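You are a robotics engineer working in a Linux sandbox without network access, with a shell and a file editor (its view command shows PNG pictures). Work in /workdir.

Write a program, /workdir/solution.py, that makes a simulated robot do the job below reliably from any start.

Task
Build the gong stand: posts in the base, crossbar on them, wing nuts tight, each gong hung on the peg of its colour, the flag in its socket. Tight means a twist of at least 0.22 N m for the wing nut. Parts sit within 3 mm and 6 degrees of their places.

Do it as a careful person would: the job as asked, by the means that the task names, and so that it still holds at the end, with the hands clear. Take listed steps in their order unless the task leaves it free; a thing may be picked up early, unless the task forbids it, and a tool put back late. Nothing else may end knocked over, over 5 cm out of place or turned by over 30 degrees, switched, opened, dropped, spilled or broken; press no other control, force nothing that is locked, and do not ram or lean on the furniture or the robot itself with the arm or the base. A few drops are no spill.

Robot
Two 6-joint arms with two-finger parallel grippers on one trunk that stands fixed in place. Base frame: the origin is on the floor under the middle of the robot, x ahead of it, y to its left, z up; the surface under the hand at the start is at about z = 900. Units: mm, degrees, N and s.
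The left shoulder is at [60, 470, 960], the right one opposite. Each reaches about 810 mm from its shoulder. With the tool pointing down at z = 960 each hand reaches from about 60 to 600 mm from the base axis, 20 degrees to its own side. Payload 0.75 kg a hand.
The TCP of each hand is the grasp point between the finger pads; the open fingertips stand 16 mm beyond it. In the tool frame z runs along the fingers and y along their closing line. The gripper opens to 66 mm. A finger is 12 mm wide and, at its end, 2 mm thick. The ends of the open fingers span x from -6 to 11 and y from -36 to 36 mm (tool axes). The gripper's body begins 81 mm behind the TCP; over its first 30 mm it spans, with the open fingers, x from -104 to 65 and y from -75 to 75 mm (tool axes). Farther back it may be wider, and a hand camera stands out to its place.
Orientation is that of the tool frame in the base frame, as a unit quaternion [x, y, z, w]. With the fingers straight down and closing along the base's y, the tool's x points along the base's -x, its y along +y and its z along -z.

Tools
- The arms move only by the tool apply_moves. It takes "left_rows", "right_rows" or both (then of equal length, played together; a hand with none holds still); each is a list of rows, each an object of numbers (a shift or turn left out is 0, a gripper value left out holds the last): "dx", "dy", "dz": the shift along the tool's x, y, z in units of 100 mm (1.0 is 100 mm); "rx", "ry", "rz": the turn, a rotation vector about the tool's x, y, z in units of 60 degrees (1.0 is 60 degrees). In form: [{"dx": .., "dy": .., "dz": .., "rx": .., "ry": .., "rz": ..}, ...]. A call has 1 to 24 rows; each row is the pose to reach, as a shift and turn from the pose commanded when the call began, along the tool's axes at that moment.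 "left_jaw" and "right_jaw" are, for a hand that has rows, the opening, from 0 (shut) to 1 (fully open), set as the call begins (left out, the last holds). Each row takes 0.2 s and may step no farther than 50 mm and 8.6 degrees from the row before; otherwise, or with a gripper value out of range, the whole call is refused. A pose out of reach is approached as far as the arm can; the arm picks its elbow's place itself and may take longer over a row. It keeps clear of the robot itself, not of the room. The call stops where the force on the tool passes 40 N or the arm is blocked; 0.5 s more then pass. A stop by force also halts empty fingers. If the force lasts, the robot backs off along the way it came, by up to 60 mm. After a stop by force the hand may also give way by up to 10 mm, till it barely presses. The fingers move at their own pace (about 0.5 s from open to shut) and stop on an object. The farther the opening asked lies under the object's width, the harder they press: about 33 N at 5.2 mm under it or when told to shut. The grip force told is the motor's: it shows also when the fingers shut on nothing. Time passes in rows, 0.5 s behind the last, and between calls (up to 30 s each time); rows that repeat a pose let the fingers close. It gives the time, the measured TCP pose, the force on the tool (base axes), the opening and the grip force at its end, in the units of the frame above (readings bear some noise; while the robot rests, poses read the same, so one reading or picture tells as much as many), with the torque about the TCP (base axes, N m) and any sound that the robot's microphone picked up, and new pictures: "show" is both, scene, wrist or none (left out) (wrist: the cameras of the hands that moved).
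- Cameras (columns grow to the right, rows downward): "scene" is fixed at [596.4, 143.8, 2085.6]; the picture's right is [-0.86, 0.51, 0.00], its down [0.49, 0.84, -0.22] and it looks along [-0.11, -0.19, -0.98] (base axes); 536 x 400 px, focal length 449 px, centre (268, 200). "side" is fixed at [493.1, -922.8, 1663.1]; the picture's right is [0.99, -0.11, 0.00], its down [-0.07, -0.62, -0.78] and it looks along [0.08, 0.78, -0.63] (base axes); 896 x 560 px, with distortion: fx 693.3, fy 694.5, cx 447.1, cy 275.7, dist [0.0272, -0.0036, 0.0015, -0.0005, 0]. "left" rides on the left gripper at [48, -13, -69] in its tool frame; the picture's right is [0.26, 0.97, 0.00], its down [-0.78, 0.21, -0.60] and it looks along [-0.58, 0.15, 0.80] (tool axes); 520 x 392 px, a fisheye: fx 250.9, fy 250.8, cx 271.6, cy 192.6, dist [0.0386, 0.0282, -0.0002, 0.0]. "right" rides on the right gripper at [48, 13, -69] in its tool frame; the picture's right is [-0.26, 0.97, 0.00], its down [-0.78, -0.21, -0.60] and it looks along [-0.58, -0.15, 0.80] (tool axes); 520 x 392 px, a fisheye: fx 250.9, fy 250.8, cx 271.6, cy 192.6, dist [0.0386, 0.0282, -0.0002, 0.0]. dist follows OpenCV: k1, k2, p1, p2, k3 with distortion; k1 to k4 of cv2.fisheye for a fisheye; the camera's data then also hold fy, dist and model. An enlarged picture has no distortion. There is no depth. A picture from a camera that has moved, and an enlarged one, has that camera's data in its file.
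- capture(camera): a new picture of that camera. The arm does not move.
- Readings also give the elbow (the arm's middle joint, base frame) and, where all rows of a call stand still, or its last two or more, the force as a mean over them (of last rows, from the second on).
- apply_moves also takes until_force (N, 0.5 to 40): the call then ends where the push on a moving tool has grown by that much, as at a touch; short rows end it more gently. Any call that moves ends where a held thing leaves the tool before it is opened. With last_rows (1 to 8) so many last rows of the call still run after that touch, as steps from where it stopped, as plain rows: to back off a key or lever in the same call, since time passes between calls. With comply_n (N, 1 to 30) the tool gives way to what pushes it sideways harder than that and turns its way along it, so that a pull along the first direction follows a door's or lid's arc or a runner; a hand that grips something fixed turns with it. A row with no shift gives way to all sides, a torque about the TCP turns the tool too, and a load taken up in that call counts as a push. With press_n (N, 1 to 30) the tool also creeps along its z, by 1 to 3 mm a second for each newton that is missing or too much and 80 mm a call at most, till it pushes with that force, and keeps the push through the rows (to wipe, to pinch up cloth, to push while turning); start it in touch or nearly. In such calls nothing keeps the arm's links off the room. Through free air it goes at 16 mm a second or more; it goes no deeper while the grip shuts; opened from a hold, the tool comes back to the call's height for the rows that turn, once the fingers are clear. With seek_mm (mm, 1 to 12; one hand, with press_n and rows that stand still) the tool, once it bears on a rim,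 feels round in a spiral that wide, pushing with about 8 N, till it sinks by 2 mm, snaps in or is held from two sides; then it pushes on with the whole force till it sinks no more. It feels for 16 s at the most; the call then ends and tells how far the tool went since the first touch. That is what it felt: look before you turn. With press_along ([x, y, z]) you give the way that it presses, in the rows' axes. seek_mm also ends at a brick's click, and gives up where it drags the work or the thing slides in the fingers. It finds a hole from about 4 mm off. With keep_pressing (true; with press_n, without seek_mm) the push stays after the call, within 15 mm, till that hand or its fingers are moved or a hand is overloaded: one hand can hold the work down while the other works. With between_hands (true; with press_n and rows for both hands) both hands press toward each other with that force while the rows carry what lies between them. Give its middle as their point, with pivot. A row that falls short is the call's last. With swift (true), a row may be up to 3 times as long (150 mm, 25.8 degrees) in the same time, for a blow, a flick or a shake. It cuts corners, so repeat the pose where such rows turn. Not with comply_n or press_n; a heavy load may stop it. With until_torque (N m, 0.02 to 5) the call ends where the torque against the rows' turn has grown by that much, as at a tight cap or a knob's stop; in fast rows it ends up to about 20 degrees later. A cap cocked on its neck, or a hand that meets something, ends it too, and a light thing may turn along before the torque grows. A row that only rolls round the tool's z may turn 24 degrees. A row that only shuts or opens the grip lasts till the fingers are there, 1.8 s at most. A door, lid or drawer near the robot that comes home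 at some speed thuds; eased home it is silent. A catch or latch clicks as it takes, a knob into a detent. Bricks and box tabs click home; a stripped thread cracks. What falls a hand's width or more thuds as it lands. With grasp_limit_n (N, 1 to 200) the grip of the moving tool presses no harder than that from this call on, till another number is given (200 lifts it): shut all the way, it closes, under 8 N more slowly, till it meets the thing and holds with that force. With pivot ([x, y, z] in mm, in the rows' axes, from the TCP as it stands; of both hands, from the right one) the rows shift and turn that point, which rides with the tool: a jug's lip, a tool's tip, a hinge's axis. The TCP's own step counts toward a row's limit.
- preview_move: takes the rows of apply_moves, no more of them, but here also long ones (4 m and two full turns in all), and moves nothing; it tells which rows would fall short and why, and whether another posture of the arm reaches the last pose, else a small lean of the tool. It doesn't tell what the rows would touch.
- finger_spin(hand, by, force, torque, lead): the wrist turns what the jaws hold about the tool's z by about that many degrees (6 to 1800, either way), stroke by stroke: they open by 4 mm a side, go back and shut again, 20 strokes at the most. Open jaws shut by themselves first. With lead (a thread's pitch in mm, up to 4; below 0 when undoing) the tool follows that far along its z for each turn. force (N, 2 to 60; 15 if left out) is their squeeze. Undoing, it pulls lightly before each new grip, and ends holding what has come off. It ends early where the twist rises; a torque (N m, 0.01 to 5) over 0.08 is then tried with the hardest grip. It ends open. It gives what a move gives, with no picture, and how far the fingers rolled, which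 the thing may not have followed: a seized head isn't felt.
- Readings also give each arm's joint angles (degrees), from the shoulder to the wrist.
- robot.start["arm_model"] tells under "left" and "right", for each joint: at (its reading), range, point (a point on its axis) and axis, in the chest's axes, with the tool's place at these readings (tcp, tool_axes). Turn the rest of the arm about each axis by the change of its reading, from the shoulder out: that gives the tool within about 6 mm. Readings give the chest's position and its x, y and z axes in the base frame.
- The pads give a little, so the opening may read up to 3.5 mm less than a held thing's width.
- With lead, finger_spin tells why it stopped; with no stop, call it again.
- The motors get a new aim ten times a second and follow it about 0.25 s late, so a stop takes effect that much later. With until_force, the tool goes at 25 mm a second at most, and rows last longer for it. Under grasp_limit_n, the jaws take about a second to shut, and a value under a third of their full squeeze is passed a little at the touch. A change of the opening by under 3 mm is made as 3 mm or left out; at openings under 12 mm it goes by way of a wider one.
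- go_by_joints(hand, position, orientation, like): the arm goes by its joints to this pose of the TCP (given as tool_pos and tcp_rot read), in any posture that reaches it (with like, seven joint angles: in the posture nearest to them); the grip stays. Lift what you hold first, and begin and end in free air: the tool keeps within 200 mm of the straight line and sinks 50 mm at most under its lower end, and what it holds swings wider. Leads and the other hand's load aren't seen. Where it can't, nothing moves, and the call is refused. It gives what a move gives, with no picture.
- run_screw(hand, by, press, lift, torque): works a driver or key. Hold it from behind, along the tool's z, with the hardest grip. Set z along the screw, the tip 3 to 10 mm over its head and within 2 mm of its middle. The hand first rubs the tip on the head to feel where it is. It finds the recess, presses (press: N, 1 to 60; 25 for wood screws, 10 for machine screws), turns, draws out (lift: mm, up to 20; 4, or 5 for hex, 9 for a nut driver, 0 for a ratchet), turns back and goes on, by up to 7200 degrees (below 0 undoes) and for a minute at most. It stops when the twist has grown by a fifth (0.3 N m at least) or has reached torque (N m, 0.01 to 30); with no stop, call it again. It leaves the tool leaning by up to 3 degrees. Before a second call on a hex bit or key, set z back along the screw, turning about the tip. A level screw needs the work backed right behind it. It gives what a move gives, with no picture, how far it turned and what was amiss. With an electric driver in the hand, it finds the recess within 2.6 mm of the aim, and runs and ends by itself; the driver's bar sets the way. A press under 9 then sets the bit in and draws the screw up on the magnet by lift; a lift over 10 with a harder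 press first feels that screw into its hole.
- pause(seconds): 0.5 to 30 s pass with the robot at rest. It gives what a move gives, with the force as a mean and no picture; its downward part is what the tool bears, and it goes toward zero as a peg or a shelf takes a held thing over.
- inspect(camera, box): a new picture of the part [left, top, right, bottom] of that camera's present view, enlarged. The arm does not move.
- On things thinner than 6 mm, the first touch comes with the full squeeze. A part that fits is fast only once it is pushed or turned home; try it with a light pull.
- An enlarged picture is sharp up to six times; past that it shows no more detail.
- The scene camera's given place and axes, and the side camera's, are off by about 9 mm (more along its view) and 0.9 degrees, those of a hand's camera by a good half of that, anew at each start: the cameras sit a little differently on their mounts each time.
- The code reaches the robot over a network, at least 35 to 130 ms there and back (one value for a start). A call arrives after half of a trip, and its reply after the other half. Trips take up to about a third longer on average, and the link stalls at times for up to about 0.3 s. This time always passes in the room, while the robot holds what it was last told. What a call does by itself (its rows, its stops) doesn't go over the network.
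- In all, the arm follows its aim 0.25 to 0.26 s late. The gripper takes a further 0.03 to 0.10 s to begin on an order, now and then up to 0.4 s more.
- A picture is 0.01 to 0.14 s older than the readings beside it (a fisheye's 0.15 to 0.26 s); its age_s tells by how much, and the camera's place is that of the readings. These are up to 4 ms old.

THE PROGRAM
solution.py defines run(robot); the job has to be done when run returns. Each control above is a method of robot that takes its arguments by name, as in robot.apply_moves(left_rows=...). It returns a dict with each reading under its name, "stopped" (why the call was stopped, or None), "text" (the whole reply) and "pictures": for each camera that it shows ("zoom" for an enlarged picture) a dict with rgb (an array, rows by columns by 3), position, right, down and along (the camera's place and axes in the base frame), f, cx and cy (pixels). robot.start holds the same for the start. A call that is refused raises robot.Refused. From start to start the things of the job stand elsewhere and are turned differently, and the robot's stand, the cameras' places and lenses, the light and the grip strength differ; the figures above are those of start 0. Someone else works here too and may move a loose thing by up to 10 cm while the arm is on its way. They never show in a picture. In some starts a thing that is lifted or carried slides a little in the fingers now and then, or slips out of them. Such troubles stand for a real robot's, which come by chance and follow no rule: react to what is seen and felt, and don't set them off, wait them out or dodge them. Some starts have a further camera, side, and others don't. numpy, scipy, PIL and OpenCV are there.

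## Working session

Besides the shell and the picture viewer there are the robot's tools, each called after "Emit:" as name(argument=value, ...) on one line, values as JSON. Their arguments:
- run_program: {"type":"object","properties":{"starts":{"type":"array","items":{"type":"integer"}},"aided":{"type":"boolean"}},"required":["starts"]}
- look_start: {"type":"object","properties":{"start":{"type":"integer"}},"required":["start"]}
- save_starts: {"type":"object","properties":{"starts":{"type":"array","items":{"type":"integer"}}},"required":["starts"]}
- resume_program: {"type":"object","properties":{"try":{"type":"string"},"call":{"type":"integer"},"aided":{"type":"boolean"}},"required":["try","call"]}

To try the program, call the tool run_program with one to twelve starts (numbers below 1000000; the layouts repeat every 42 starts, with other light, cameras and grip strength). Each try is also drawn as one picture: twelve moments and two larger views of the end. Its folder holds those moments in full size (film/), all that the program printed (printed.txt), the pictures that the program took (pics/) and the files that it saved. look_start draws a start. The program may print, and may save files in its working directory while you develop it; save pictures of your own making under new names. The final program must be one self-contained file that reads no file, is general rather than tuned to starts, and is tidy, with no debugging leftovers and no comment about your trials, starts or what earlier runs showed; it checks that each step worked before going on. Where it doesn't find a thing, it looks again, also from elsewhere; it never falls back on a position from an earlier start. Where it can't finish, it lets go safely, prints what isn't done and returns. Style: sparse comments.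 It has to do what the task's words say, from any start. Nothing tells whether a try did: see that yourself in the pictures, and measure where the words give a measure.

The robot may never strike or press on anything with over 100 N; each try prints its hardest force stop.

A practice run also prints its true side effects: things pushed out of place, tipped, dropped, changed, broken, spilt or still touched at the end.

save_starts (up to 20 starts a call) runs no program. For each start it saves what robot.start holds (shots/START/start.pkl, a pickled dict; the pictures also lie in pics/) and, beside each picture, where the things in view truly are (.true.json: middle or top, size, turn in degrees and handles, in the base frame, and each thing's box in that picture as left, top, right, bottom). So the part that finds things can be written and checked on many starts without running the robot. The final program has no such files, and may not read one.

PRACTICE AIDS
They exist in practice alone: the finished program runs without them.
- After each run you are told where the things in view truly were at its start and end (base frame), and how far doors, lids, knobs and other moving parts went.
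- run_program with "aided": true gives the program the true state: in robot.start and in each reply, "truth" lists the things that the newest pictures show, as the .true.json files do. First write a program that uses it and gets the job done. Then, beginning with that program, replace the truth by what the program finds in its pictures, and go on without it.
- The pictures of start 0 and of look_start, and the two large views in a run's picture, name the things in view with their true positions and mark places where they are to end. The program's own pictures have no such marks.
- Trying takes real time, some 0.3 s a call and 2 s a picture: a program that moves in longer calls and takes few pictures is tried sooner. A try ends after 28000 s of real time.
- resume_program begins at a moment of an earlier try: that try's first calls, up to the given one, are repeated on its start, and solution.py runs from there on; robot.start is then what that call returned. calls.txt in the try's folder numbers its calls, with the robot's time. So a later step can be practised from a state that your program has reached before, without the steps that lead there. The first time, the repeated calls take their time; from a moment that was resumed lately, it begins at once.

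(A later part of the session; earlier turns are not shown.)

Emit:
run_program(starts=[0], aided=true)

```text
start 0: the program ran to its end; ended at 0 s after 0 calls; force stops 0; side effects: none; picture: runs/011_start0/film.png
truly, at the start (base frame, mm): gong stand base middle [459.0, -84.0, 917.0], turned -94.0 degrees; square post middle [431.0, -331.0, 974.0], turned -71.0 degrees; square post middle [447.0, -378.0, 974.0], turned -71.0 degrees; white gong middle [376.0, 212.0, 942.0], turned -69.0 degrees; yellow gong middle [467.0, 184.0, 940.0], turned -69.0 degrees; orange gong middle [426.0, 293.0, 938.0], turned -69.0 degrees; red gong middle [355.0, 266.0, 936.0], turned -69.0 degrees; green gong middle [447.0, 238.0, 935.0], turned -69.0 degrees; blue gong middle [396.0, 157.0, 933.0], turned -69.0 degrees; crossbar middle [347.0, -89.0, 914.0], turned -81.0 degrees; wind flag middle [469.0, -441.0, 942.0], turned -71.0 degrees; wing nut middle [362.0, -395.0, 908.0], turned -79.0 degrees; wing nut middle [331.0, -284.0, 908.0], turned 41.0 degrees; slotted gong holder middle [411.0, 225.0, 908.0], turned -69.0 degrees; post holder middle [447.0, -378.0, 912.0], turned -71.0 degrees; wax tin lid middle [575.0, -220.0, 919.0], turned -90.0 degrees
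truly, at the end (base frame, mm): gong stand base middle [459.0, -84.0, 917.0], turned -94.0 degrees; square post middle [431.0, -331.0, 974.0], turned -71.0 degrees; square post middle [447.0, -378.0, 974.0], turned -71.0 degrees; white gong middle [376.0, 212.0, 942.0], turned -69.0 degrees; yellow gong middle [467.0, 184.0, 940.0], turned -69.0 degrees; orange gong middle [426.0, 293.0, 938.0], turned -69.0 degrees; red gong middle [355.0, 266.0, 936.0], turned -69.0 degrees; green gong middle [447.0, 238.0, 935.0], turned -69.0 degrees; blue gong middle [396.0, 157.0, 933.0], turned -69.0 degrees; crossbar middle [347.0, -89.0, 914.0], turned -81.0 degrees; wind flag middle [469.0, -441.0, 942.0], turned -71.0 degrees; wing nut middle [362.0, -395.0, 908.0], turned -79.0 degrees; wing nut middle [331.0, -284.0, 908.0], turned 41.0 degrees; slotted gong holder middle [411.0, 225.0, 908.0], turned -69.0 degrees; post holder middle [447.0, -378.0, 912.0], turned -71.0 degrees; wax tin lid middle [575.0, -220.0, 919.0], turned -90.0 degrees
Traceback (most recent call last):
  File "solution.py", line 1555, in run
    try: f(Counting(robot))
         ~^^^^^^^^^^^^^^^^^
  File "solution.py", line 1570, in run
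    for a in w.arms: a.go_by_joints(a.q+[0,-5,0,0,0,0])
                     ~~~~~~~~~~~~~~^^^^^^^^^^^^^^^^^^^^
  File "solution.py", line 1007, in go_by_joints
    aim = q + self.lag(q, 0)
              ~~~~~~~~^^^^^^
  File "solution.py", line 896, in lag
    return way * (.2, .08 + .55 * abs(sag[1]), .3, .1, .1, .15) - sag + self.bias
           ~~~~~~~~~~~~~~~~~~~~~~~~~~~~~~~~~~~~~~~~~~~~~~~~~~~~~^~~~~
ValueError: operands could not be broadcast together with shapes (0,) (6,) 

calls 0 real 0
```

```bash
cd /workdir; d=$(ls -d runs/* | tail -1); echo $d; cat $d/log.txt | cut -c1-170
```

```text
runs/011_start0
[0 0s] Traceback (most recent call last):
  File "solution.py", line 1555, in run
    try: f(Counting(robot))
         ~^^^^^^^^^^^^^^^^^
  File "solution.py", line 1570, in run
    for a in w.arms: a.go_by_joints(a.q+[0,-5,0,0,0,0])
                     ~~~~~~~~~~~~~~^^^^^^^^^^^^^^^^^^^^
  File "solution.py", line 1007, in go_by_joints
    aim = q + self.lag(q, 0)
              ~~~~~~~~^^^^^^
  File "solution.py", line 896, in lag
    return way * (.2, .08 + .55 * abs(sag[1]), .3, .1, .1, .15) - sag + self.bias
           ~~~~~~~~~~~~~~~~~~~~~~~~~~~~~~~~~~~~~~~~~~~~~~~~~~~~~^~~~~
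ValueError: operands could not be broadcast together with shapes (0,) (6,) 
```

```bash
cd /workdir; wc -l src/* dev/*.py
```

```text
   108 src/s00_geom.py
   109 src/s10_shape.py
    98 src/s15_parts.py
   198 src/s20_view.py
    95 src/s25_space.py
    71 src/s30_chain.py
   109 src/s35_world.py
   216 src/s40_arm.py
    87 src/s45_kinds.py
   126 src/s50_scene.py
   255 src/s60_handle.py
    11 dev/a1.py
    18 dev/a10.py
    44 dev/a11.py
     7 dev/a12.py
    32 dev/a13.py
     9 dev/a14.py
     7 dev/a15.py
    23 dev/a16.py
    25 dev/a17.py
    23 dev/a18.py
    16 dev/a19.py
    13 dev/a2.py
     8 dev/a3.py
    17 dev/a4.py
    15 dev/a5.py
    11 dev/a6.py
    28 dev/a7.py
    28 dev/a8.py
    33 dev/a9.py
     4 dev/build.py
    38 dev/bundle.py
    19 dev/e1.py
    75 dev/h.py
    27 dev/kin.py
    21 dev/lib.py
    13 dev/mont.py
    19 dev/p2.py
    14 dev/p3.py
    53 dev/p4.py
    56 dev/p5.py
    42 dev/p6.py
    29 dev/pj.py
    39 dev/probe_lib.py
    19 dev/u.py
  2308 total
```

```bash
cd /workdir/src; cat s00_geom.py s10_shape.py s15_parts.py
```

```text
"""Builds the gong stand with two soft arms, guided by edge models fitted to the pictures."""
import collections
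import copy
import functools
import itertools

import cv2
import numpy as np
from scipy.spatial import ConvexHull
from scipy.spatial.transform import Rotation

X, Y, Z = np.eye(3)
RNG = np.random.default_rng(0)


class Trouble(Exception):
    pass


class Lost(Trouble):
    def __init__(self, thing):
        super().__init__("the %s is not where it was thought to be" % thing.name)
        self.thing = thing


# ---------------------------------------------------------------- geometry

def unit(v):
    v = np.asarray(v, float)
    return v / np.maximum(np.linalg.norm(v, axis=-1, keepdims=True), 1e-9)


def norm(v):
    return float(np.linalg.norm(v))


def rot(axis, degrees=1.0):
    return cv2.Rodrigues(np.radians(degrees) * np.asarray(axis, float))[0]


def rotvec(R):
    return Rotation.from_matrix(R).as_rotvec(degrees=True)


def pose(p=(0, 0, 0), R=None):
    T = np.eye(4)
    T[:3, 3] = p
    if R is not None:
        T[:3, :3] = R
    return T


def flat_pose(x, y, z, yaw):
    return pose((x, y, z), rot(Z, yaw))


def inv(T):
    return pose(-T[:3, :3].T @ T[:3, 3], T[:3, :3].T)


def at(T, points):
    return np.asarray(points, float) @ T[:3, :3].T + T[:3, 3]


def shifted(T, shift):
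    return pose(T[:3, 3] + shift, T[:3, :3])


def twist(d, pivot):
    """The rigid move that shifts the pivot by d[:3] and turns about it by d[3:] degrees."""
    R = rot(d[3:])
    return pose(pivot + d[:3] - R @ pivot, R)


def untwist(T, pivot):
    return np.r_[at(T, pivot) - pivot, rotvec(T[:3, :3])]


def between(A, B, share):
    return twist(share * untwist(B @ inv(A), A[:3, 3]), A[:3, 3]) @ A


def yaw_of(v):
    return float(np.degrees(np.arctan2(v[1], v[0])))


def angle(a, b):
    return float(np.degrees(np.arccos(np.clip(unit(a) @ unit(b), -1, 1))))


def frame(z, y):
    z = unit(z)
    x = unit(np.cross(y, z))
    return np.c_[x, np.cross(z, x), z]


def skew(v):
    return np.array([[0, -v[2], v[1]], [v[2], 0, -v[0]], [-v[1], v[0], 0]])


def box_points(x, y, z):
    return np.array(list(itertools.product(x, y, z)), float)


def half_spaces(points):
    return np.unique(ConvexHull(points).equations.round(4), axis=0)


# ---------------------------------------------------------------- shapes

class Shape:
    """Edge samples (point, tangent, two face normals, length, shade), round flanks and convex solids.

    Shade -1 marks the outline of a dark part, +1 the rim of a dark hole.
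    """

    def __init__(self):
        self.edges, self.flanks, self.solids, self.bounds = np.zeros((0, 14)), [], [], []

    def edge(self, a, b, n1, n2, shade=0, trim=0.0):
        length = norm(b - a) - 2 * trim
        count = max(2, round(length / (2 if length < 40 else 4)))
        way = unit(b - a)
        rows = [np.r_[a + way * (trim + (i + .5) * length / count), way, n1, n2, length / count, shade]
                for i in range(count)]
        self.edges = np.vstack([self.edges, rows])

    def solid(self, points):
        self.solids.append(half_spaces(points))
        centre = np.mean(points, 0)
        self.bounds.append((centre, np.linalg.norm(points - centre, axis=1).max()))

    def prism(self, outline, z0, z1, T=np.eye(4), shade=0, trim=.5, skip=(), sharp=True, solid=True):
        R, n = T[:3, :3], len(outline)
        low, top = (at(T, [(x, y, z) for x, y in outline]) for z in (z0, z1))
        out = [unit(np.cross(low[(i + 1) % n] - low[i], R @ Z)) for i in range(n)]
        for i in range(n):
            if i in skip:
                continue
            self.edge(top[i], top[(i + 1) % n], out[i], R @ Z, shade, trim)
            self.edge(low[i], low[(i + 1) % n], out[i], -R @ Z, shade, trim)
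            if sharp and (i - 1) % n not in skip and out[i] @ out[i - 1] < .8:
                self.edge(low[i], top[i], out[i], out[i - 1], shade)
        if solid:
            self.solid(np.r_[low, top])

    def block(self, sx, sy, z0, z1, x=0.0, **how):
        outline = [(x - sx / 2, -sy / 2), (x + sx / 2, -sy / 2), (x + sx / 2, sy / 2), (x - sx / 2, sy / 2)]
        self.prism(outline, z0, z1, **how)

    def square_hole(self, side, centre):
        for k in range(4):
            out, way = rot(Z, 90 * k) @ X, rot(Z, 90 * k) @ Y
            self.edge(centre + (out - way) * side / 2, centre + (out + way) * side / 2, Z, Z, 1, .5)

    def ring(self, radius, z, T, slopes, shade=0):
        """A circle round T's z axis; slopes are the two faces' normals as (radial, axial)."""
        count = int(np.clip(radius * 4, 12, 28))
        for k in range(count):
            R = T[:3, :3] @ rot(Z, 360 * k / count)
            n1, n2 = (R @ unit((r, 0, a)) for r, a in slopes)
            row = np.r_[T[:3, 3] + R @ (radius, 0, z), R @ Y, n1, n2, 2 * np.pi * radius / count, shade]
            self.edges = np.vstack([self.edges, row])

    def round_hole(self, radius, z, T=np.eye(4), facing=1, shade=1):
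        self.ring(radius, z, T, [(0, facing)] * 2, shade)

    def lathe(self, profile, T=np.eye(4), foot=True, top=True):
        slopes = [(0, -1)] + [(b[1] - a[1], a[0] - b[0]) for a, b in zip(profile, profile[1:])] + [(0, 1)]
        for i, (r, z) in enumerate(profile):
            if (i or foot) and (i < len(profile) - 1 or top):
                self.ring(r, z, T, slopes[i:i + 2])
        for a, b in zip(profile, profile[1:]):
            if b[1] - a[1] > 1.5:
                self.flanks.append((T, a, b))
        turn = np.arange(10) * np.pi / 5
        self.solid(at(T, [(r * np.cos(t), r * np.sin(t), z) for r, z in profile for t in turn]))

    def seen_from(self, eye):
        """Rows of point, tangent, length and the sign of the step in brightness to the tangent's side."""
        e = self.edges
        look = unit(eye - e[:, :3])
        f1, f2 = (e[:, 6:9] * look).sum(1), (e[:, 9:12] * look).sum(1)
        side = np.sign((np.cross(e[:, 3:6], look) * (e[:, 6:9] + e[:, 9:12])).sum(1))
        sign = np.where(e[:, 13] > 0, 1, np.where((e[:, 13] < 0) & (f1 * f2 < 0), side, 0))
        rows = [np.c_[e[:, :6], e[:, 12], sign][np.maximum(f1, f2) > .1]]
        for T, (r0, z0), (r1, z1) in self.flanks:
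            local = at(inv(T), eye)
            lean = (r0 + (r1 - r0) * (local[2] - z0) / (z1 - z0)) / max(norm(local[:2]), 1e-6)
            if abs(lean) < .95:
                count = max(2, round((z1 - z0) / 2))
                for way in (-1, 1):
                    t = np.arctan2(local[1], local[0]) + way * np.arccos(lean)
                    a, b = at(T, [(r * np.cos(t), r * np.sin(t), z) for r, z in ((r0, z0), (r1, z1))])
                    points = a + (np.arange(count)[:, None] + .5) / count * (b - a)
                    rows.append(np.c_[points, np.tile(np.r_[unit(b - a), norm(b - a) / count, 0], (count, 1))])
        return np.vstack(rows)

    def hides(self, eye, points, grow=-.35):
        hidden = np.zeros(len(points), bool)
        if not len(points):
            return hidden
        middle = points.mean(0)
        way, far = unit(middle - eye), norm(middle - eye)
        wide = np.linalg.norm(points - middle, axis=1).max()
        for planes, (centre, radius) in zip(self.solids, self.bounds):
            along = np.clip((centre - eye) @ way, 0, far)
            if norm(eye + along * way - centre) > radius + wide + 1:
                continue
            start = planes[:, :3] @ eye + planes[:, 3] - grow
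            rate = (points - eye) @ planes[:, :3].T
            cut = -start / np.where(np.abs(rate) < 1e-9, 1e-9, rate)
            enter = np.where(rate < 0, cut, 0).max(1)
            hidden |= enter < np.minimum(np.where(rate >= 0, cut, 1).min(1), 1)
        return hidden


# ---------------------------------------------------------------- the parts

COLOURS = ("white", "yellow", "orange", "red", "green", "blue")
GONG_WIDTH = dict(zip(COLOURS, (42, 38, 34, 30, 27, 24)))
PEG_X = dict(zip(COLOURS, (-102, -55, -12, 28, 66, 103)))
SPAN = 135
UPRIGHT = pose(R=rot(X, 90))


def base_shape():
    s = Shape()
    s.block(299.4, 79.6, 0, 7.4, shade=-1, trim=4, sharp=False)
    for x in (-SPAN, SPAN):
        s.block(27.4, 27.4, 7.4, 33.8, x, trim=2)
        s.square_hole(16.7, np.array([x, 0, 34]))
    return s


def bar_shape():
    s = Shape()
    s.block(299.6, 17.8, 0, 13.7, shade=-1, trim=2)
    for x in (-SPAN, SPAN):
        s.round_hole(3.6, 14, pose((x, 0, 0)))
        s.round_hole(3.6, 0, pose((x, 0, 0)), -1)
    s.lathe([(7.9, 14), (7.9, 27.3)])
    s.round_hole(4.4, 27.3)
    for x in PEG_X.values():
        T = pose((x, -9, 7), rot(X, 90))
        s.lathe([(6.5, 0), (6.5, 11)], T)
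        s.lathe([(2.5, 11), (2.5, 20.5)], T, foot=False, top=False)
        s.lathe([(4, 21), (1.5, 26)], T)
    return s


def post_shape():
    s = Shape()
    s.block(16, 16, 0, 112)
    s.lathe([(3, 112), (3, 137), (2, 138)])
    return s


def gong_shape(colour):
    s, w = Shape(), GONG_WIDTH[colour] / 2
    top = 2 * w + 33
    s.prism([(-w, 0), (w, 0), (w, 2 * w), (9.9, 2 * w), (9.9, top), (-9.9, top), (-9.9, 2 * w), (-w, 2 * w)],
            -2, 2, UPRIGHT, trim=1.5, sharp=False, solid=False)
    s.solid(box_points((-w, w), (-2, 2), (0, 2 * w)))
    s.solid(box_points((-10, 10), (-2, 2), (0, top)))
    for face in (-1, 1):
        s.round_hole(5.75, 2 * face, pose((0, 0, top - 17), rot(X, 90)), face, 0)
    return s


def nut_shape():
    s = Shape()
    s.lathe([(8.5, .2), (8.5, 11.8)])
    s.round_hole(3.3, 11.4)
    s.round_hole(3.3, .6, facing=-1)
    for turn in (0, 180):
        s.prism([(8, 2.9), (15.8, 8.1), (17.8, 20.6), (12.5, 22.7), (8, 12.5)], -1.95, 1.95,
                pose(R=rot(Z, turn)) @ UPRIGHT, trim=1, skip=(4,), sharp=False)
    return s


def flag_shape():
    s = Shape()
    s.lathe([(4, 0), (4, 12)], top=False)
    s.lathe([(6, 12), (6, 40.2), (2, 44)], top=False)
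    s.lathe([(2, 44), (2, 75)], foot=False)
    s.prism([(2, 50), (36.2, 62), (2, 74.4)], -.75, .75, UPRIGHT, skip=(2,), sharp=False)
    return s


def holder_shape(sx, sy, sz):
    s = Shape()
    s.block(sx, sy, 0, sz, trim=6, sharp=False)
    return s


def finger_shape(side):
    s, flip = Shape(), np.array([1, side, 1])
    s.edge(flip * (9.4, 0, 16), flip * (-.3, 0, 16), -side * Y, Z, -1, .7)
    s.edge(flip * (-.3, 0, 16), flip * (-22.9, 6.1, -48), -side * Y, -X, -1, 1)
    s.edge(flip * (9.4, 2.6, 16), flip * (17.8, 19.85, -25), flip * (1, -.5, 0), flip * (0, 1, .5), -1, 1)
    s.solid(flip * [(9.4, 0, 16), (-.3, 0, 16), (9.4, 2.6, 16), (-.3, 2.6, 16), (21, 26, -40), (21, 5, -40),
                    (-27, 7, -60), (-27, 33, -60)])
    s.solid(flip * [(21, 5, -37), (21, 28, -37), (31, 5, -43), (31, 30, -43), (35, 6, -58), (35, 33, -58),
                    (-27, 7, -60), (-27, 33, -60), (-27, 7, -81), (-27, 33, -81), (35, 7, -81), (35, 33, -81)])
    return s


FINGERS = {side: finger_shape(side) for side in (-1, 1)}


def fingers_at(T, width):
    return [(shape, T @ pose((0, side * width / 2, 0))) for side, shape in FINGERS.items()]
```

```bash
cd /workdir/src; cat s20_view.py s25_space.py s30_chain.py s35_world.py
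```

```text
# ---------------------------------------------------------------- pictures and fitting

class View:
    """A picture and the pose of its camera."""

    def __init__(self, picture, T=None):
        self.rgb = np.ascontiguousarray(picture["rgb"], np.uint8)
        self.height, self.width = self.rgb.shape[:2]
        self.focal = np.array([picture["f"], picture.get("fy", picture["f"])])
        self.centre = np.array([picture["cx"], picture["cy"]]) - .5
        self.dist = picture["dist"] if picture.get("model") == "fisheye" else None
        axes = np.c_[picture["right"], picture["down"], picture["along"]]
        self.told = pose(picture["position"], Rotation.from_matrix(axes).as_matrix())
        self.T = self.told if T is None else T
        self.image = cv2.GaussianBlur(self.rgb.astype(np.float32), (0, 0), .7)
        self.maps = {}

    def shrunk(self, k):
        if k == 1:
            return self
        small = copy.copy(self)
        small.width, small.height, small.maps = self.width // k, self.height // k, {}
        small.focal, small.centre = self.focal / k, (self.centre + .5) / k - .5
        whole = self.rgb[:small.height * k, :small.width * k].astype(np.float32)
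        small.image = cv2.GaussianBlur(cv2.resize(whole, (small.width, small.height), interpolation=cv2.INTER_AREA),
                                       (0, 0), .6)
        return small

    def scale(self, point):
        """Pixels to the millimetre there."""
        p = at(inv(self.T), point)
        return self.focal[0] / max(p[2] if self.dist is None else norm(p), 20)

    def pixels(self, points):
        p = at(inv(self.T), points)
        if self.dist is None:
            return p[..., :2] / np.maximum(p[..., 2:], 1e-3) * self.focal + self.centre
        r = np.maximum(np.linalg.norm(p[..., :2], axis=-1, keepdims=True), 1e-9)
        t = np.arctan2(r, p[..., 2:])
        bent = t * (1 + sum(k * t ** (2 * i + 2) for i, k in enumerate(self.dist)))
        return p[..., :2] / r * bent * self.focal + self.centre

    def inside(self, uv, margin=3):
        ok = (uv >= margin).all(-1) & (uv < (self.width - 1 - margin, self.height - 1 - margin)).all(-1)
        return ok if self.dist is None else ok & (np.linalg.norm((uv - self.centre) / self.focal, axis=-1) < 1.08)

    def sample(self, uv, image=None):
        grid = uv.reshape(len(uv), -1, 2).astype(np.float32)
        image = self.image if image is None else image
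        out = cv2.remap(image, grid[..., 0], grid[..., 1], cv2.INTER_LINEAR, borderMode=cv2.BORDER_REPLICATE)
        return out.reshape(*uv.shape[:-1], -1)

    def edge_maps(self, slack):
        """Edge strength by direction (16 signed, then 8 unsigned), spread over slack pixels."""
        if 0 not in self.maps:
            gx, gy = (cv2.Sobel(self.image, cv2.CV_32F, *d, scale=1 / 8) for d in ((1, 0), (0, 1)))
            level = cv2.blur(self.image.mean(2), (5, 5)) + 40
            whole = np.sqrt((gx ** 2 + gy ** 2).mean(2)) + 1e-3
            power = (whole / level) ** 2
            power = power / (power + .03 ** 2)
            signed, plain = [], []
            for k in range(8):
                along = gx * np.cos(k * np.pi / 8) + gy * np.sin(k * np.pi / 8)
                plain.append(power * ((along ** 2).mean(2) / whole ** 2) ** 4)
                signed.append(along.mean(2) > 0)
            self.maps[0] = np.array([m * s for m, s in zip(plain, signed)]
                                    + [m * ~s for m, s in zip(plain, signed)] + plain, np.float32)
        if slack not in self.maps:
            disc = cv2.getStructuringElement(cv2.MORPH_ELLIPSE, (slack // 2 * 2 + 1,) * 2)
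            self.maps[slack] = np.array([cv2.GaussianBlur(cv2.dilate(m, disc), (0, 0), slack * .6)
                                         for m in self.maps[0]])
        return self.maps[slack]


class Outline:
    """The visible edge samples of placed shapes in a view, and how they shift with a twist about the pivot."""

    def __init__(self, view, placed, others, pivot):
        eye, rows = view.T[:3, 3], []
        for shape, T in placed:
            r = shape.seen_from(at(inv(T), eye))
            rows.append(np.c_[at(T, r[:, :3]), r[:, 3:6] @ T[:3, :3].T, r[:, 6:]])
        self.keep = np.zeros(sum(map(len, rows)), bool)
        rows = np.vstack(rows)
        index = np.flatnonzero(view.inside(view.pixels(rows[:, :3])) & ((rows[:, :3] - eye) @ view.T[:3, 2] > 10))
        for shapes, grow in ((placed, -.35), (others, .3)):
            for shape, T in shapes:
                index = index[~shape.hides(at(inv(T), eye), at(inv(T), rows[index, :3]), grow)]
        self.keep[index] = True
        rows = rows[index]
        self.view, self.points, self.sign = view, rows[:, :3], rows[:, 7]
        self.uv = view.pixels(self.points)
        slide = np.stack([view.pixels(self.points + .05 * a) - self.uv for a in (X, Y, Z)], -1) / .05
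        tangent = np.einsum("nij,nj->ni", slide, rows[:, 3:6])
        self.normal = unit(tangent)[:, ::-1] * (-1, 1)
        self.weight = np.minimum(np.linalg.norm(tangent, axis=1) * rows[:, 6] / 4, 1)
        arm = np.radians(self.points - pivot)
        self.jac = np.concatenate([slide, np.cross(arm[:, None], slide)], 2)

    def scores(self, twists, slack):
        maps = self.view.edge_maps(slack)
        pick = np.arange(0, len(self.uv), len(self.uv) // 350 + 1)
        towards = self.normal[pick] * np.where(self.sign[pick] < 0, -1, 1)[:, None]
        way = np.round(np.arctan2(towards[:, 1], towards[:, 0]) * 8 / np.pi).astype(int) % 16
        way = np.where(self.sign[pick] == 0, 16 + way % 8, way)
        u, v = ((self.uv[pick, k] + .5).astype(np.float32) + (twists @ self.jac[pick, k].T).astype(np.float32)
                for k in (0, 1))
        u, v = np.clip(u, 0, self.view.width - 1).astype(int), np.clip(v, 0, self.view.height - 1).astype(int)
        return maps[way, v, u] @ self.weight[pick] / self.weight[pick].sum()

    def match(self, reach):
        """Per sample, the offset along its normal to the most likely edge, and that edge's strength."""
        steps = np.arange(-np.ceil(reach) - 2, np.ceil(reach) + 2.1, .5)
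        line = self.uv[:, None] + steps[None, :, None] * self.normal[:, None]
        side = self.normal[:, None, ::-1] * (1, -1)
        values = sum(self.view.sample(line + k * side) for k in (-1, 0, 1)) / 3
        rise = values[:, 2:] - values[:, :-2]
        power = np.sqrt((rise ** 2).mean(2))
        contrast = (power / (values[:, 1:-1].mean(2) + 40))[:, 1:-1]
        right = (rise.mean(2) * self.sign[:, None] >= 0)[:, 1:-1]
        before, here, after = power[:, :-2], power[:, 1:-1], power[:, 2:]
        offset = steps[2:-2] + .25 * (before - after) / np.minimum(before - 2 * here + after, -1e-6)
        peak = (here >= before) & (here > after) & right
        strength = np.where(peak, contrast ** 2 / (contrast ** 2 + .025 ** 2), 0)
        offset = np.where(peak, offset, 0)
        best = (strength * (contrast + .1) * np.exp(-.5 * (offset / (.6 * reach)) ** 2)).argmax(1)
        rows = np.arange(len(best))
        return offset[rows, best], strength[rows, best]


class Fit:
    """Moves placed shapes as one body, within a prior spread, till their edges lie on those in the view."""

    def __init__(self, view, placed, cov, pivot, others=()):
        self.placed, self.others, self.pivot = placed, others, pivot
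        self.root = np.linalg.cholesky(cov + 1e-6 * np.eye(6))
        self.prior = np.linalg.inv(self.root @ self.root.T)
        self.d, self.quality, self.support, self.info = np.zeros(6), 0.0, 0.0, np.zeros((6, 6))
        line = self.outline(view, self.d)
        if len(line.uv) < 8:
            return
        doubt = np.sqrt(((line.jac @ self.root) ** 2).sum((1, 2)).mean())
        shrink = int(np.clip(min(doubt / 7, np.ptp(line.uv, axis=0).max() / 45), 1, 4))
        small = view.shrunk(shrink)
        starts = [self.d] + (self.search(small) if doubt > 1.5 else [])
        best = max((self.refine(small, d) for d in starts), key=lambda result: result[0])
        if shrink > 1:
            best = self.refine(view, best[1])
        _, self.d, self.quality, self.support, self.info = best

    def outline(self, view, d):
        move = twist(d, self.pivot)
        return Outline(view, [(shape, move @ T) for shape, T in self.placed], self.others, self.pivot + d[:3])

    def search(self, view):
        line = self.outline(view, np.zeros(6))
        if len(line.uv) < 8:
            return []
        shift = line.jac @ self.root
        gains, axes = np.linalg.eigh(np.einsum("nij,nik->jk", shift, shift) / len(shift))
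        gains = np.sqrt(np.maximum(gains, 1e-9))
        slack = next((s for s in (1, 2, 4) if np.prod(np.maximum(3 * gains / s, 1)) < 3000), 8)
        trials = np.r_[np.zeros((1, 6)), RNG.normal(size=(4000, 6))]
        while True:
            scores = line.scores(trials @ self.root.T, slack) - .004 * (trials ** 2).sum(1)
            order, best = np.argsort(-scores), []
            while len(order) and len(best) < (12 if slack > 1 else 3):
                best.append(trials[order[0]])
                order = order[np.linalg.norm((trials[order] - best[-1]) @ axes * gains, axis=1) > 1.5 * slack]
            if slack == 1:
                return [self.root @ b for b in best]
            jitter = RNG.normal(size=(len(best), 200, 6)) * np.minimum(.7 * slack / gains, .7)
            trials = np.r_[best, (np.array(best)[:, None] + jitter @ axes.T).reshape(-1, 6)]
            slack //= 2

    def refine(self, view, d):
        for reach in (4, 3, 2.5, 2):
            line = self.outline(view, d)
            if len(line.uv) < 8:
                return -1.0, d, 0.0, 0.0, np.zeros((6, 6))
            offset, strength = line.match(reach)
            jac, step = np.einsum("ni,nij->nj", line.normal, line.jac), np.zeros(6)
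            for _ in range(4):
                trust = line.weight * strength / (1 + ((offset - jac @ step) / (.4 * reach)) ** 2) ** 2
                info = (jac.T * trust) @ jac
                step = np.linalg.solve(info + self.prior, (jac.T * trust) @ offset - self.prior @ d)
            d = untwist(twist(step, self.pivot + d[:3]) @ twist(d, self.pivot), self.pivot)
        slack = max(.9, .25 * view.scale(self.pivot))
        support = float((line.weight * strength) @ np.exp(-.5 * ((offset - jac @ step) / slack) ** 2))
        quality = support / line.weight.sum()
        return quality - .004 * d @ self.prior @ d, d, quality, support, info

    def measurement(self, view):
        """Rows and values of unit noise; edges err together, so only a few count as independent."""
        gain = min(10 / max(self.support, 1), .5) / (.3 + .2 * view.scale(self.pivot)) ** 2
        sizes, axes = np.linalg.eigh(self.info)
        sizes, axes = sizes[sizes > 1e-6], axes[:, sizes > 1e-6]
        return (axes * np.sqrt(gain * sizes)).T, axes.T @ (self.info + self.prior) @ self.d * np.sqrt(gain / sizes)
# ---------------------------------------------------------------- clearance

def box(x, y, z, T=np.eye(4)):
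    low, high = np.array([x, y, z], float).T
    return T @ pose((low + high) / 2), (high - low) / 2


def skin(boxes, step):
    """Points on the faces of boxes."""
    points = []
    for T, half in boxes:
        grid = box_points(*(np.linspace(-h, h, int(np.ceil(2 * h / step)) + 1) for h in half))
        points.append(at(T, grid[(np.abs(grid) > half - 1e-6).any(1)]))
    return np.vstack(points)


def box_distance(local, half):
    out = np.abs(local) - half
    return np.sqrt((np.maximum(out, 0) ** 2).sum(-1)) + np.minimum(out.max(-1), 0)


def placed_boxes(boxes, T):
    return [(T @ B, half) for B, half in boxes]


class Cloud:
    """Surface points, each with the room that it asks for, in bunches that speed up the test against boxes."""

    FAR = 15.0

    def __init__(self, points, radius):
        bunches, todo = [], [np.c_[points, np.broadcast_to(radius, len(points))]]
        while todo:
            p = todo.pop()
            if len(p) <= 24:
                bunches.append(np.resize(p, (24, 4)))
            else:
                todo += np.array_split(p[p[:, np.ptp(p[:, :3], axis=0).argmax()].argsort()], 2)
        self.bunches = np.array(bunches)
        self.centres = self.bunches[..., :3].mean(1)
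        self.bounds = (np.linalg.norm(self.bunches[..., :3] - self.centres[:, None], axis=2)
                       + self.bunches[..., 3]).max(1)

    def gaps(self, poses, boxes):
        """The least gap to the boxes at each pose, up to FAR."""
        poses = np.reshape(poses, (-1, 4, 4))
        gaps = np.full(len(poses), self.FAR)
        if not boxes or not len(poses):
            return gaps
        halves = np.array([half for _, half in boxes])
        local = np.linalg.inv(np.array([T for T, _ in boxes])) @ poses[:, None]
        middle = self.centres.mean(0)
        whole = (np.linalg.norm(self.centres - middle, axis=1) + self.bounds).max()
        m, b = np.nonzero(box_distance(local[..., :3, :3] @ middle + local[..., :3, 3], halves) < whole + self.FAR)
        R, t = local[m, b, :3, :3].swapaxes(1, 2), local[m, b, None, :3, 3]
        k, g = np.nonzero(box_distance(self.centres @ R + t, halves[b, None]) < self.bounds + self.FAR)
        near = box_distance(self.bunches[g, :, :3] @ R[k] + t[k], halves[b[k], None]) - self.bunches[g, :, 3]
        np.minimum.at(gaps, m[k], near.min(1))
        return gaps


HAND = [box((-30, 32), (-76, 76), (-100, -80)), box((-26, 26), (-28, 28), (-225, -100)),
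        box((-23, 23), (-22, 22), (-14, 14), pose((-81, 0, -111), rot(Y, 25))),
        box((-62, -26), (-16, 16), (-140, -108)), box((32, 68), (-26, 26), (-94, -60))]
FOREARM = [box((-35, 35), (-35, 35), (-40, 310))]
FOREARM_CLOUD = Cloud(np.outer(np.arange(-20, 311, 22), Z), 48)
# Rows of z, least and most x, inner and outer y of a finger
FINGER = np.array([(16, -.3, 9.4, 0, 2.6), (-25, -14.8, 17.8, 3.8, 20), (-43, -21, 31, 5, 30),
                   (-60, -27, 35, 6, 33), (-80, -27, 35, 7, 33)])
FINGER_LEVELS = np.array([16, 12.5, 9, 5, 1, -4, -10, -17, -25, -34, -43, -52, -61, -70, -80])


def finger_section(z):
    return [np.interp(-z, -FINGER[:, 0], FINGER[:, k]) for k in range(1, 5)]


def hand_boxes(width):
    boxes = list(HAND)
    for front, back in zip(FINGER_LEVELS[::2], FINGER_LEVELS[2::2]):
        x0, x1, _, outer = finger_section(.3 * front + .7 * back)
        y = width / 2 + np.array([finger_section(front)[2], outer])
        boxes += [box((x0, x1), y, (back, front)), box((x0, x1), -y[::-1], (back, front))]
    return boxes


@functools.lru_cache(None)
def hand_cloud(width):
    points = [skin(HAND, 13)]
    for z in FINGER_LEVELS:
        x0, x1, inner, outer = finger_section(z)
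        for side in (-1, 1):
            points.append(box_points(np.linspace(x0, x1, 4 if z > -20 else 6),
                                     side * (width / 2 + np.linspace(inner, outer, 2 if z > 0 else 3)), [z]))
    points = np.vstack(points)
    return Cloud(points, np.interp(points[:, 2], (-80, -25, 12), (5, 2, 0)))
# ---------------------------------------------------------------- arm kinematics

def turns(axis, degrees):
    c, s = np.cos(np.radians(degrees)), np.sin(np.radians(degrees))
    i, j = (axis + 1) % 3, (axis + 2) % 3
    R = np.zeros(np.shape(degrees) + (3, 3))
    R[..., axis, axis], R[..., i, i], R[..., j, j], R[..., j, i], R[..., i, j] = 1, c, c, s, -s
    return R


def tool_reading(reply, name):
    return pose(reply[name + "_tool_pos"], Rotation.from_quat(reply[name + "_tcp_rot"]).as_matrix())


class Chain:
    """Waist, shoulder, elbow and a spherical wrist, seen from the shoulder; all angles zero is straight up."""

    USED = [0, 1, 3, 4, 5, 6]

    def __init__(self, model):
        point, axis, read = (np.array(model[key], float)[self.USED] for key in ("point", "axis", "at"))
        self.shoulder = point[1]
        self.upper, self.fore, self.hand = (norm(b - a) for a, b in
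                                            ((point[1], point[2]), (point[2], point[4]), (point[4], model["tcp"])))
        tool = pose(model["tcp"] - self.shoulder, Rotation.from_matrix(np.transpose(model["tool_axes"])).as_matrix())
        q = min(self.solve(tool)[0], key=lambda q: abs(abs(q[3]) - abs(read[3])))
        self.sign = np.sign((self.axes(q)[0] * axis).sum(1))
        self.zero = q - self.sign * read
        self.low, self.high = np.sort(np.array(model["range"])[self.USED].T * self.sign + self.zero, 0)

    def links(self, q):
        """The elbow, the wrist, the forearm's axes and the tool's pose."""
        q = np.moveaxis(np.asarray(q, float), -1, 0)
        waist = turns(2, q[0])
        forearm = waist @ turns(1, q[1] + q[2])
        elbow = (waist @ turns(1, q[1]))[..., 2] * self.upper
        wrist = elbow + forearm[..., 2] * self.fore
        T = np.zeros(q.shape[1:] + (4, 4))
        T[..., :3, :3] = forearm @ turns(2, q[3]) @ turns(1, q[4]) @ turns(2, q[5])
        T[..., :3, 3], T[..., 3, 3] = wrist + T[..., :3, 2] * self.hand, 1
        return elbow, wrist, forearm, T

    def tool(self, q):
        return self.links(q)[3]

    def axes(self, q):
        elbow, wrist, forearm, T = self.links(q)
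        return (np.array([Z, forearm[:, 1], forearm[:, 1], forearm[:, 2], forearm @ turns(2, q[3])[:, 1], T[:3, 2]]),
                np.array([0 * Z, 0 * Z, elbow, wrist, wrist, wrist]))

    def jacobian(self, q):
        """The tool's twist in its own axes for a degree of each joint."""
        (axes, points), T = self.axes(q), self.tool(q)
        return np.r_[T[:3, :3].T @ np.radians(np.cross(axes, T[:3, 3] - points)).T, T[:3, :3].T @ axes.T]

    def solve(self, T):
        """Both wrist postures for each pose, and how many millimetres of reach are to spare."""
        wrist = T[..., :3, 3] - self.hand * T[..., :3, 2]
        far, a, b = np.linalg.norm(wrist, axis=-1), self.upper, self.fore
        bend = np.arccos(np.clip((far ** 2 - a * a - b * b) / (2 * a * b), -1, 1))
        lean = np.arccos(wrist[..., 2] / far) - np.arctan2(b * np.sin(bend), a + b * np.cos(bend))
        arm = np.degrees([np.arctan2(wrist[..., 1], wrist[..., 0]), lean, bend])
        M = np.swapaxes(turns(2, arm[0]) @ turns(1, arm[1] + arm[2]), -1, -2) @ T[..., :3, :3]
        both = [[*arm, *np.degrees([np.arctan2(s * M[..., 1, 2], s * M[..., 0, 2]),
                                    s * np.arccos(np.clip(M[..., 2, 2], -1, 1)),
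                                    np.arctan2(s * M[..., 2, 1], -s * M[..., 2, 0])])] for s in (1, -1)]
        return np.moveaxis(np.array(both), (0, 1), (-2, -1)), a + b - far

    def nearest(self, T, like):
        both = like + (self.solve(T)[0] - like + 180) % 360 - 180
        return both[np.abs(both - like).sum(1).argmin()]
# ---------------------------------------------------------------- what is known of the world

def carry(T, pivot):
    """Turns a twist in T's own axes into one in the world's axes about the pivot."""
    R = T[:3, :3]
    return np.block([[R, np.radians(skew(T[:3, 3] - pivot) @ R)], [0 * R, R]])


class Beliefs:
    """A Kalman filter over the errors of all frames: cameras, arms and things."""

    def __init__(self):
        self.frames, self.cov = [], np.zeros((0, 0))

    def effect(self, a, b, pivot):
        return a.effect(pivot) - (b.effect(pivot) if b else 0)

    def spread(self, a, b, pivot):
        H = self.effect(a, b, pivot)
        return H @ self.cov @ H.T

    def learn(self, a, b, pivot, rows, values, noise, gate=np.inf):
        """Takes in that rows times a's twist against b equals the values, unless that is too much of a surprise."""
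        H = rows @ self.effect(a, b, pivot)
        link = self.cov @ H.T
        weigh = np.linalg.inv(H @ link + noise)
        if values @ weigh @ values > gate:
            return False
        self.cov = self.cov - link @ weigh @ link.T
        self.cov = (self.cov + self.cov.T) / 2
        errors = link @ weigh @ values
        for frame_ in self.frames:
            frame_.nudge(errors[frame_.slot])
        return True

    def tell(self, a, b, W, sigmas):
        """Takes in that a lies at W against b, to within sigmas along and about W's axes."""
        rows = np.linalg.inv(carry(W, W[:3, 3]))
        self.learn(a, b, W[:3, 3], rows, rows @ untwist(W @ inv(a.W), W[:3, 3]), np.diag(np.square(sigmas)))


class Frame:
    def __init__(self, beliefs, T, sigmas, parent=None):
        self.beliefs, self.T, self.parent = beliefs, T, parent
        self.slot = slice(len(beliefs.cov), len(beliefs.cov) + 6)
        beliefs.cov = np.pad(beliefs.cov, (0, 6))
        beliefs.cov[self.slot, self.slot] = np.diag(np.square(sigmas))
        beliefs.frames.append(self)

    @property
    def W(self):
        return self.parent.W @ self.T if self.parent else self.T

    def own_effect(self, pivot):
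        return carry(self.W, pivot)

    def effect(self, pivot):
        H = self.parent.effect(pivot) if self.parent else np.zeros((6, len(self.beliefs.cov)))
        H[:, self.slot] += self.own_effect(pivot)
        return H

    def nudge(self, d):
        self.T = self.T @ twist(d, 0 * Z)

    def fade(self, keep):
        self.beliefs.cov[self.slot] *= keep
        self.beliefs.cov[:, self.slot] *= keep

    def loosen(self, sigmas, about=None):
        """Adds doubt along and about the axes of a world pose, or the frame's own."""
        about = self.W if about is None else about
        A = np.linalg.solve(carry(self.W, about[:3, 3]), carry(about, about[:3, 3]))
        self.beliefs.cov[self.slot, self.slot] += (A * np.square(sigmas)) @ A.T

    def attach(self, parent):
        W, A = self.W, np.eye(len(self.beliefs.cov))
        A[self.slot] = np.linalg.solve(carry(W, W[:3, 3]), self.beliefs.effect(self, parent, W[:3, 3]))
        self.beliefs.cov = A @ self.beliefs.cov @ A.T
        self.parent, self.T = parent, inv(parent.W) @ W if parent else W

    def put(self, W, sigmas, parent=None, about=None):
        self.parent, self.T = parent, inv(parent.W) @ W if parent else W
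        self.fade(0)
        self.loosen(sigmas, about)

    def rides_on(self, other):
        return self is other or (self.parent is not None and self.parent.rides_on(other))


class Marker:
    """A pose that is fixed on a frame."""

    def __init__(self, on, T):
        self.W, self.effect = on.W @ T, on.effect


class Joints(Frame):
    """The pose that the joint readings give, with the errors of their zeros."""

    def __init__(self, beliefs, chain, parent):
        super().__init__(beliefs, np.eye(4), (1, 1, 1, 2.5, 2.5, 2.5), parent)
        self.chain, self.read, self.offset = chain, np.zeros(6), np.zeros(6)

    def own_effect(self, pivot):
        return carry(self.W, pivot) @ self.chain.jacobian(self.read + self.offset)

    def nudge(self, d):
        self.offset = self.offset + d
        self.T = self.chain.tool(self.read + self.offset)
```

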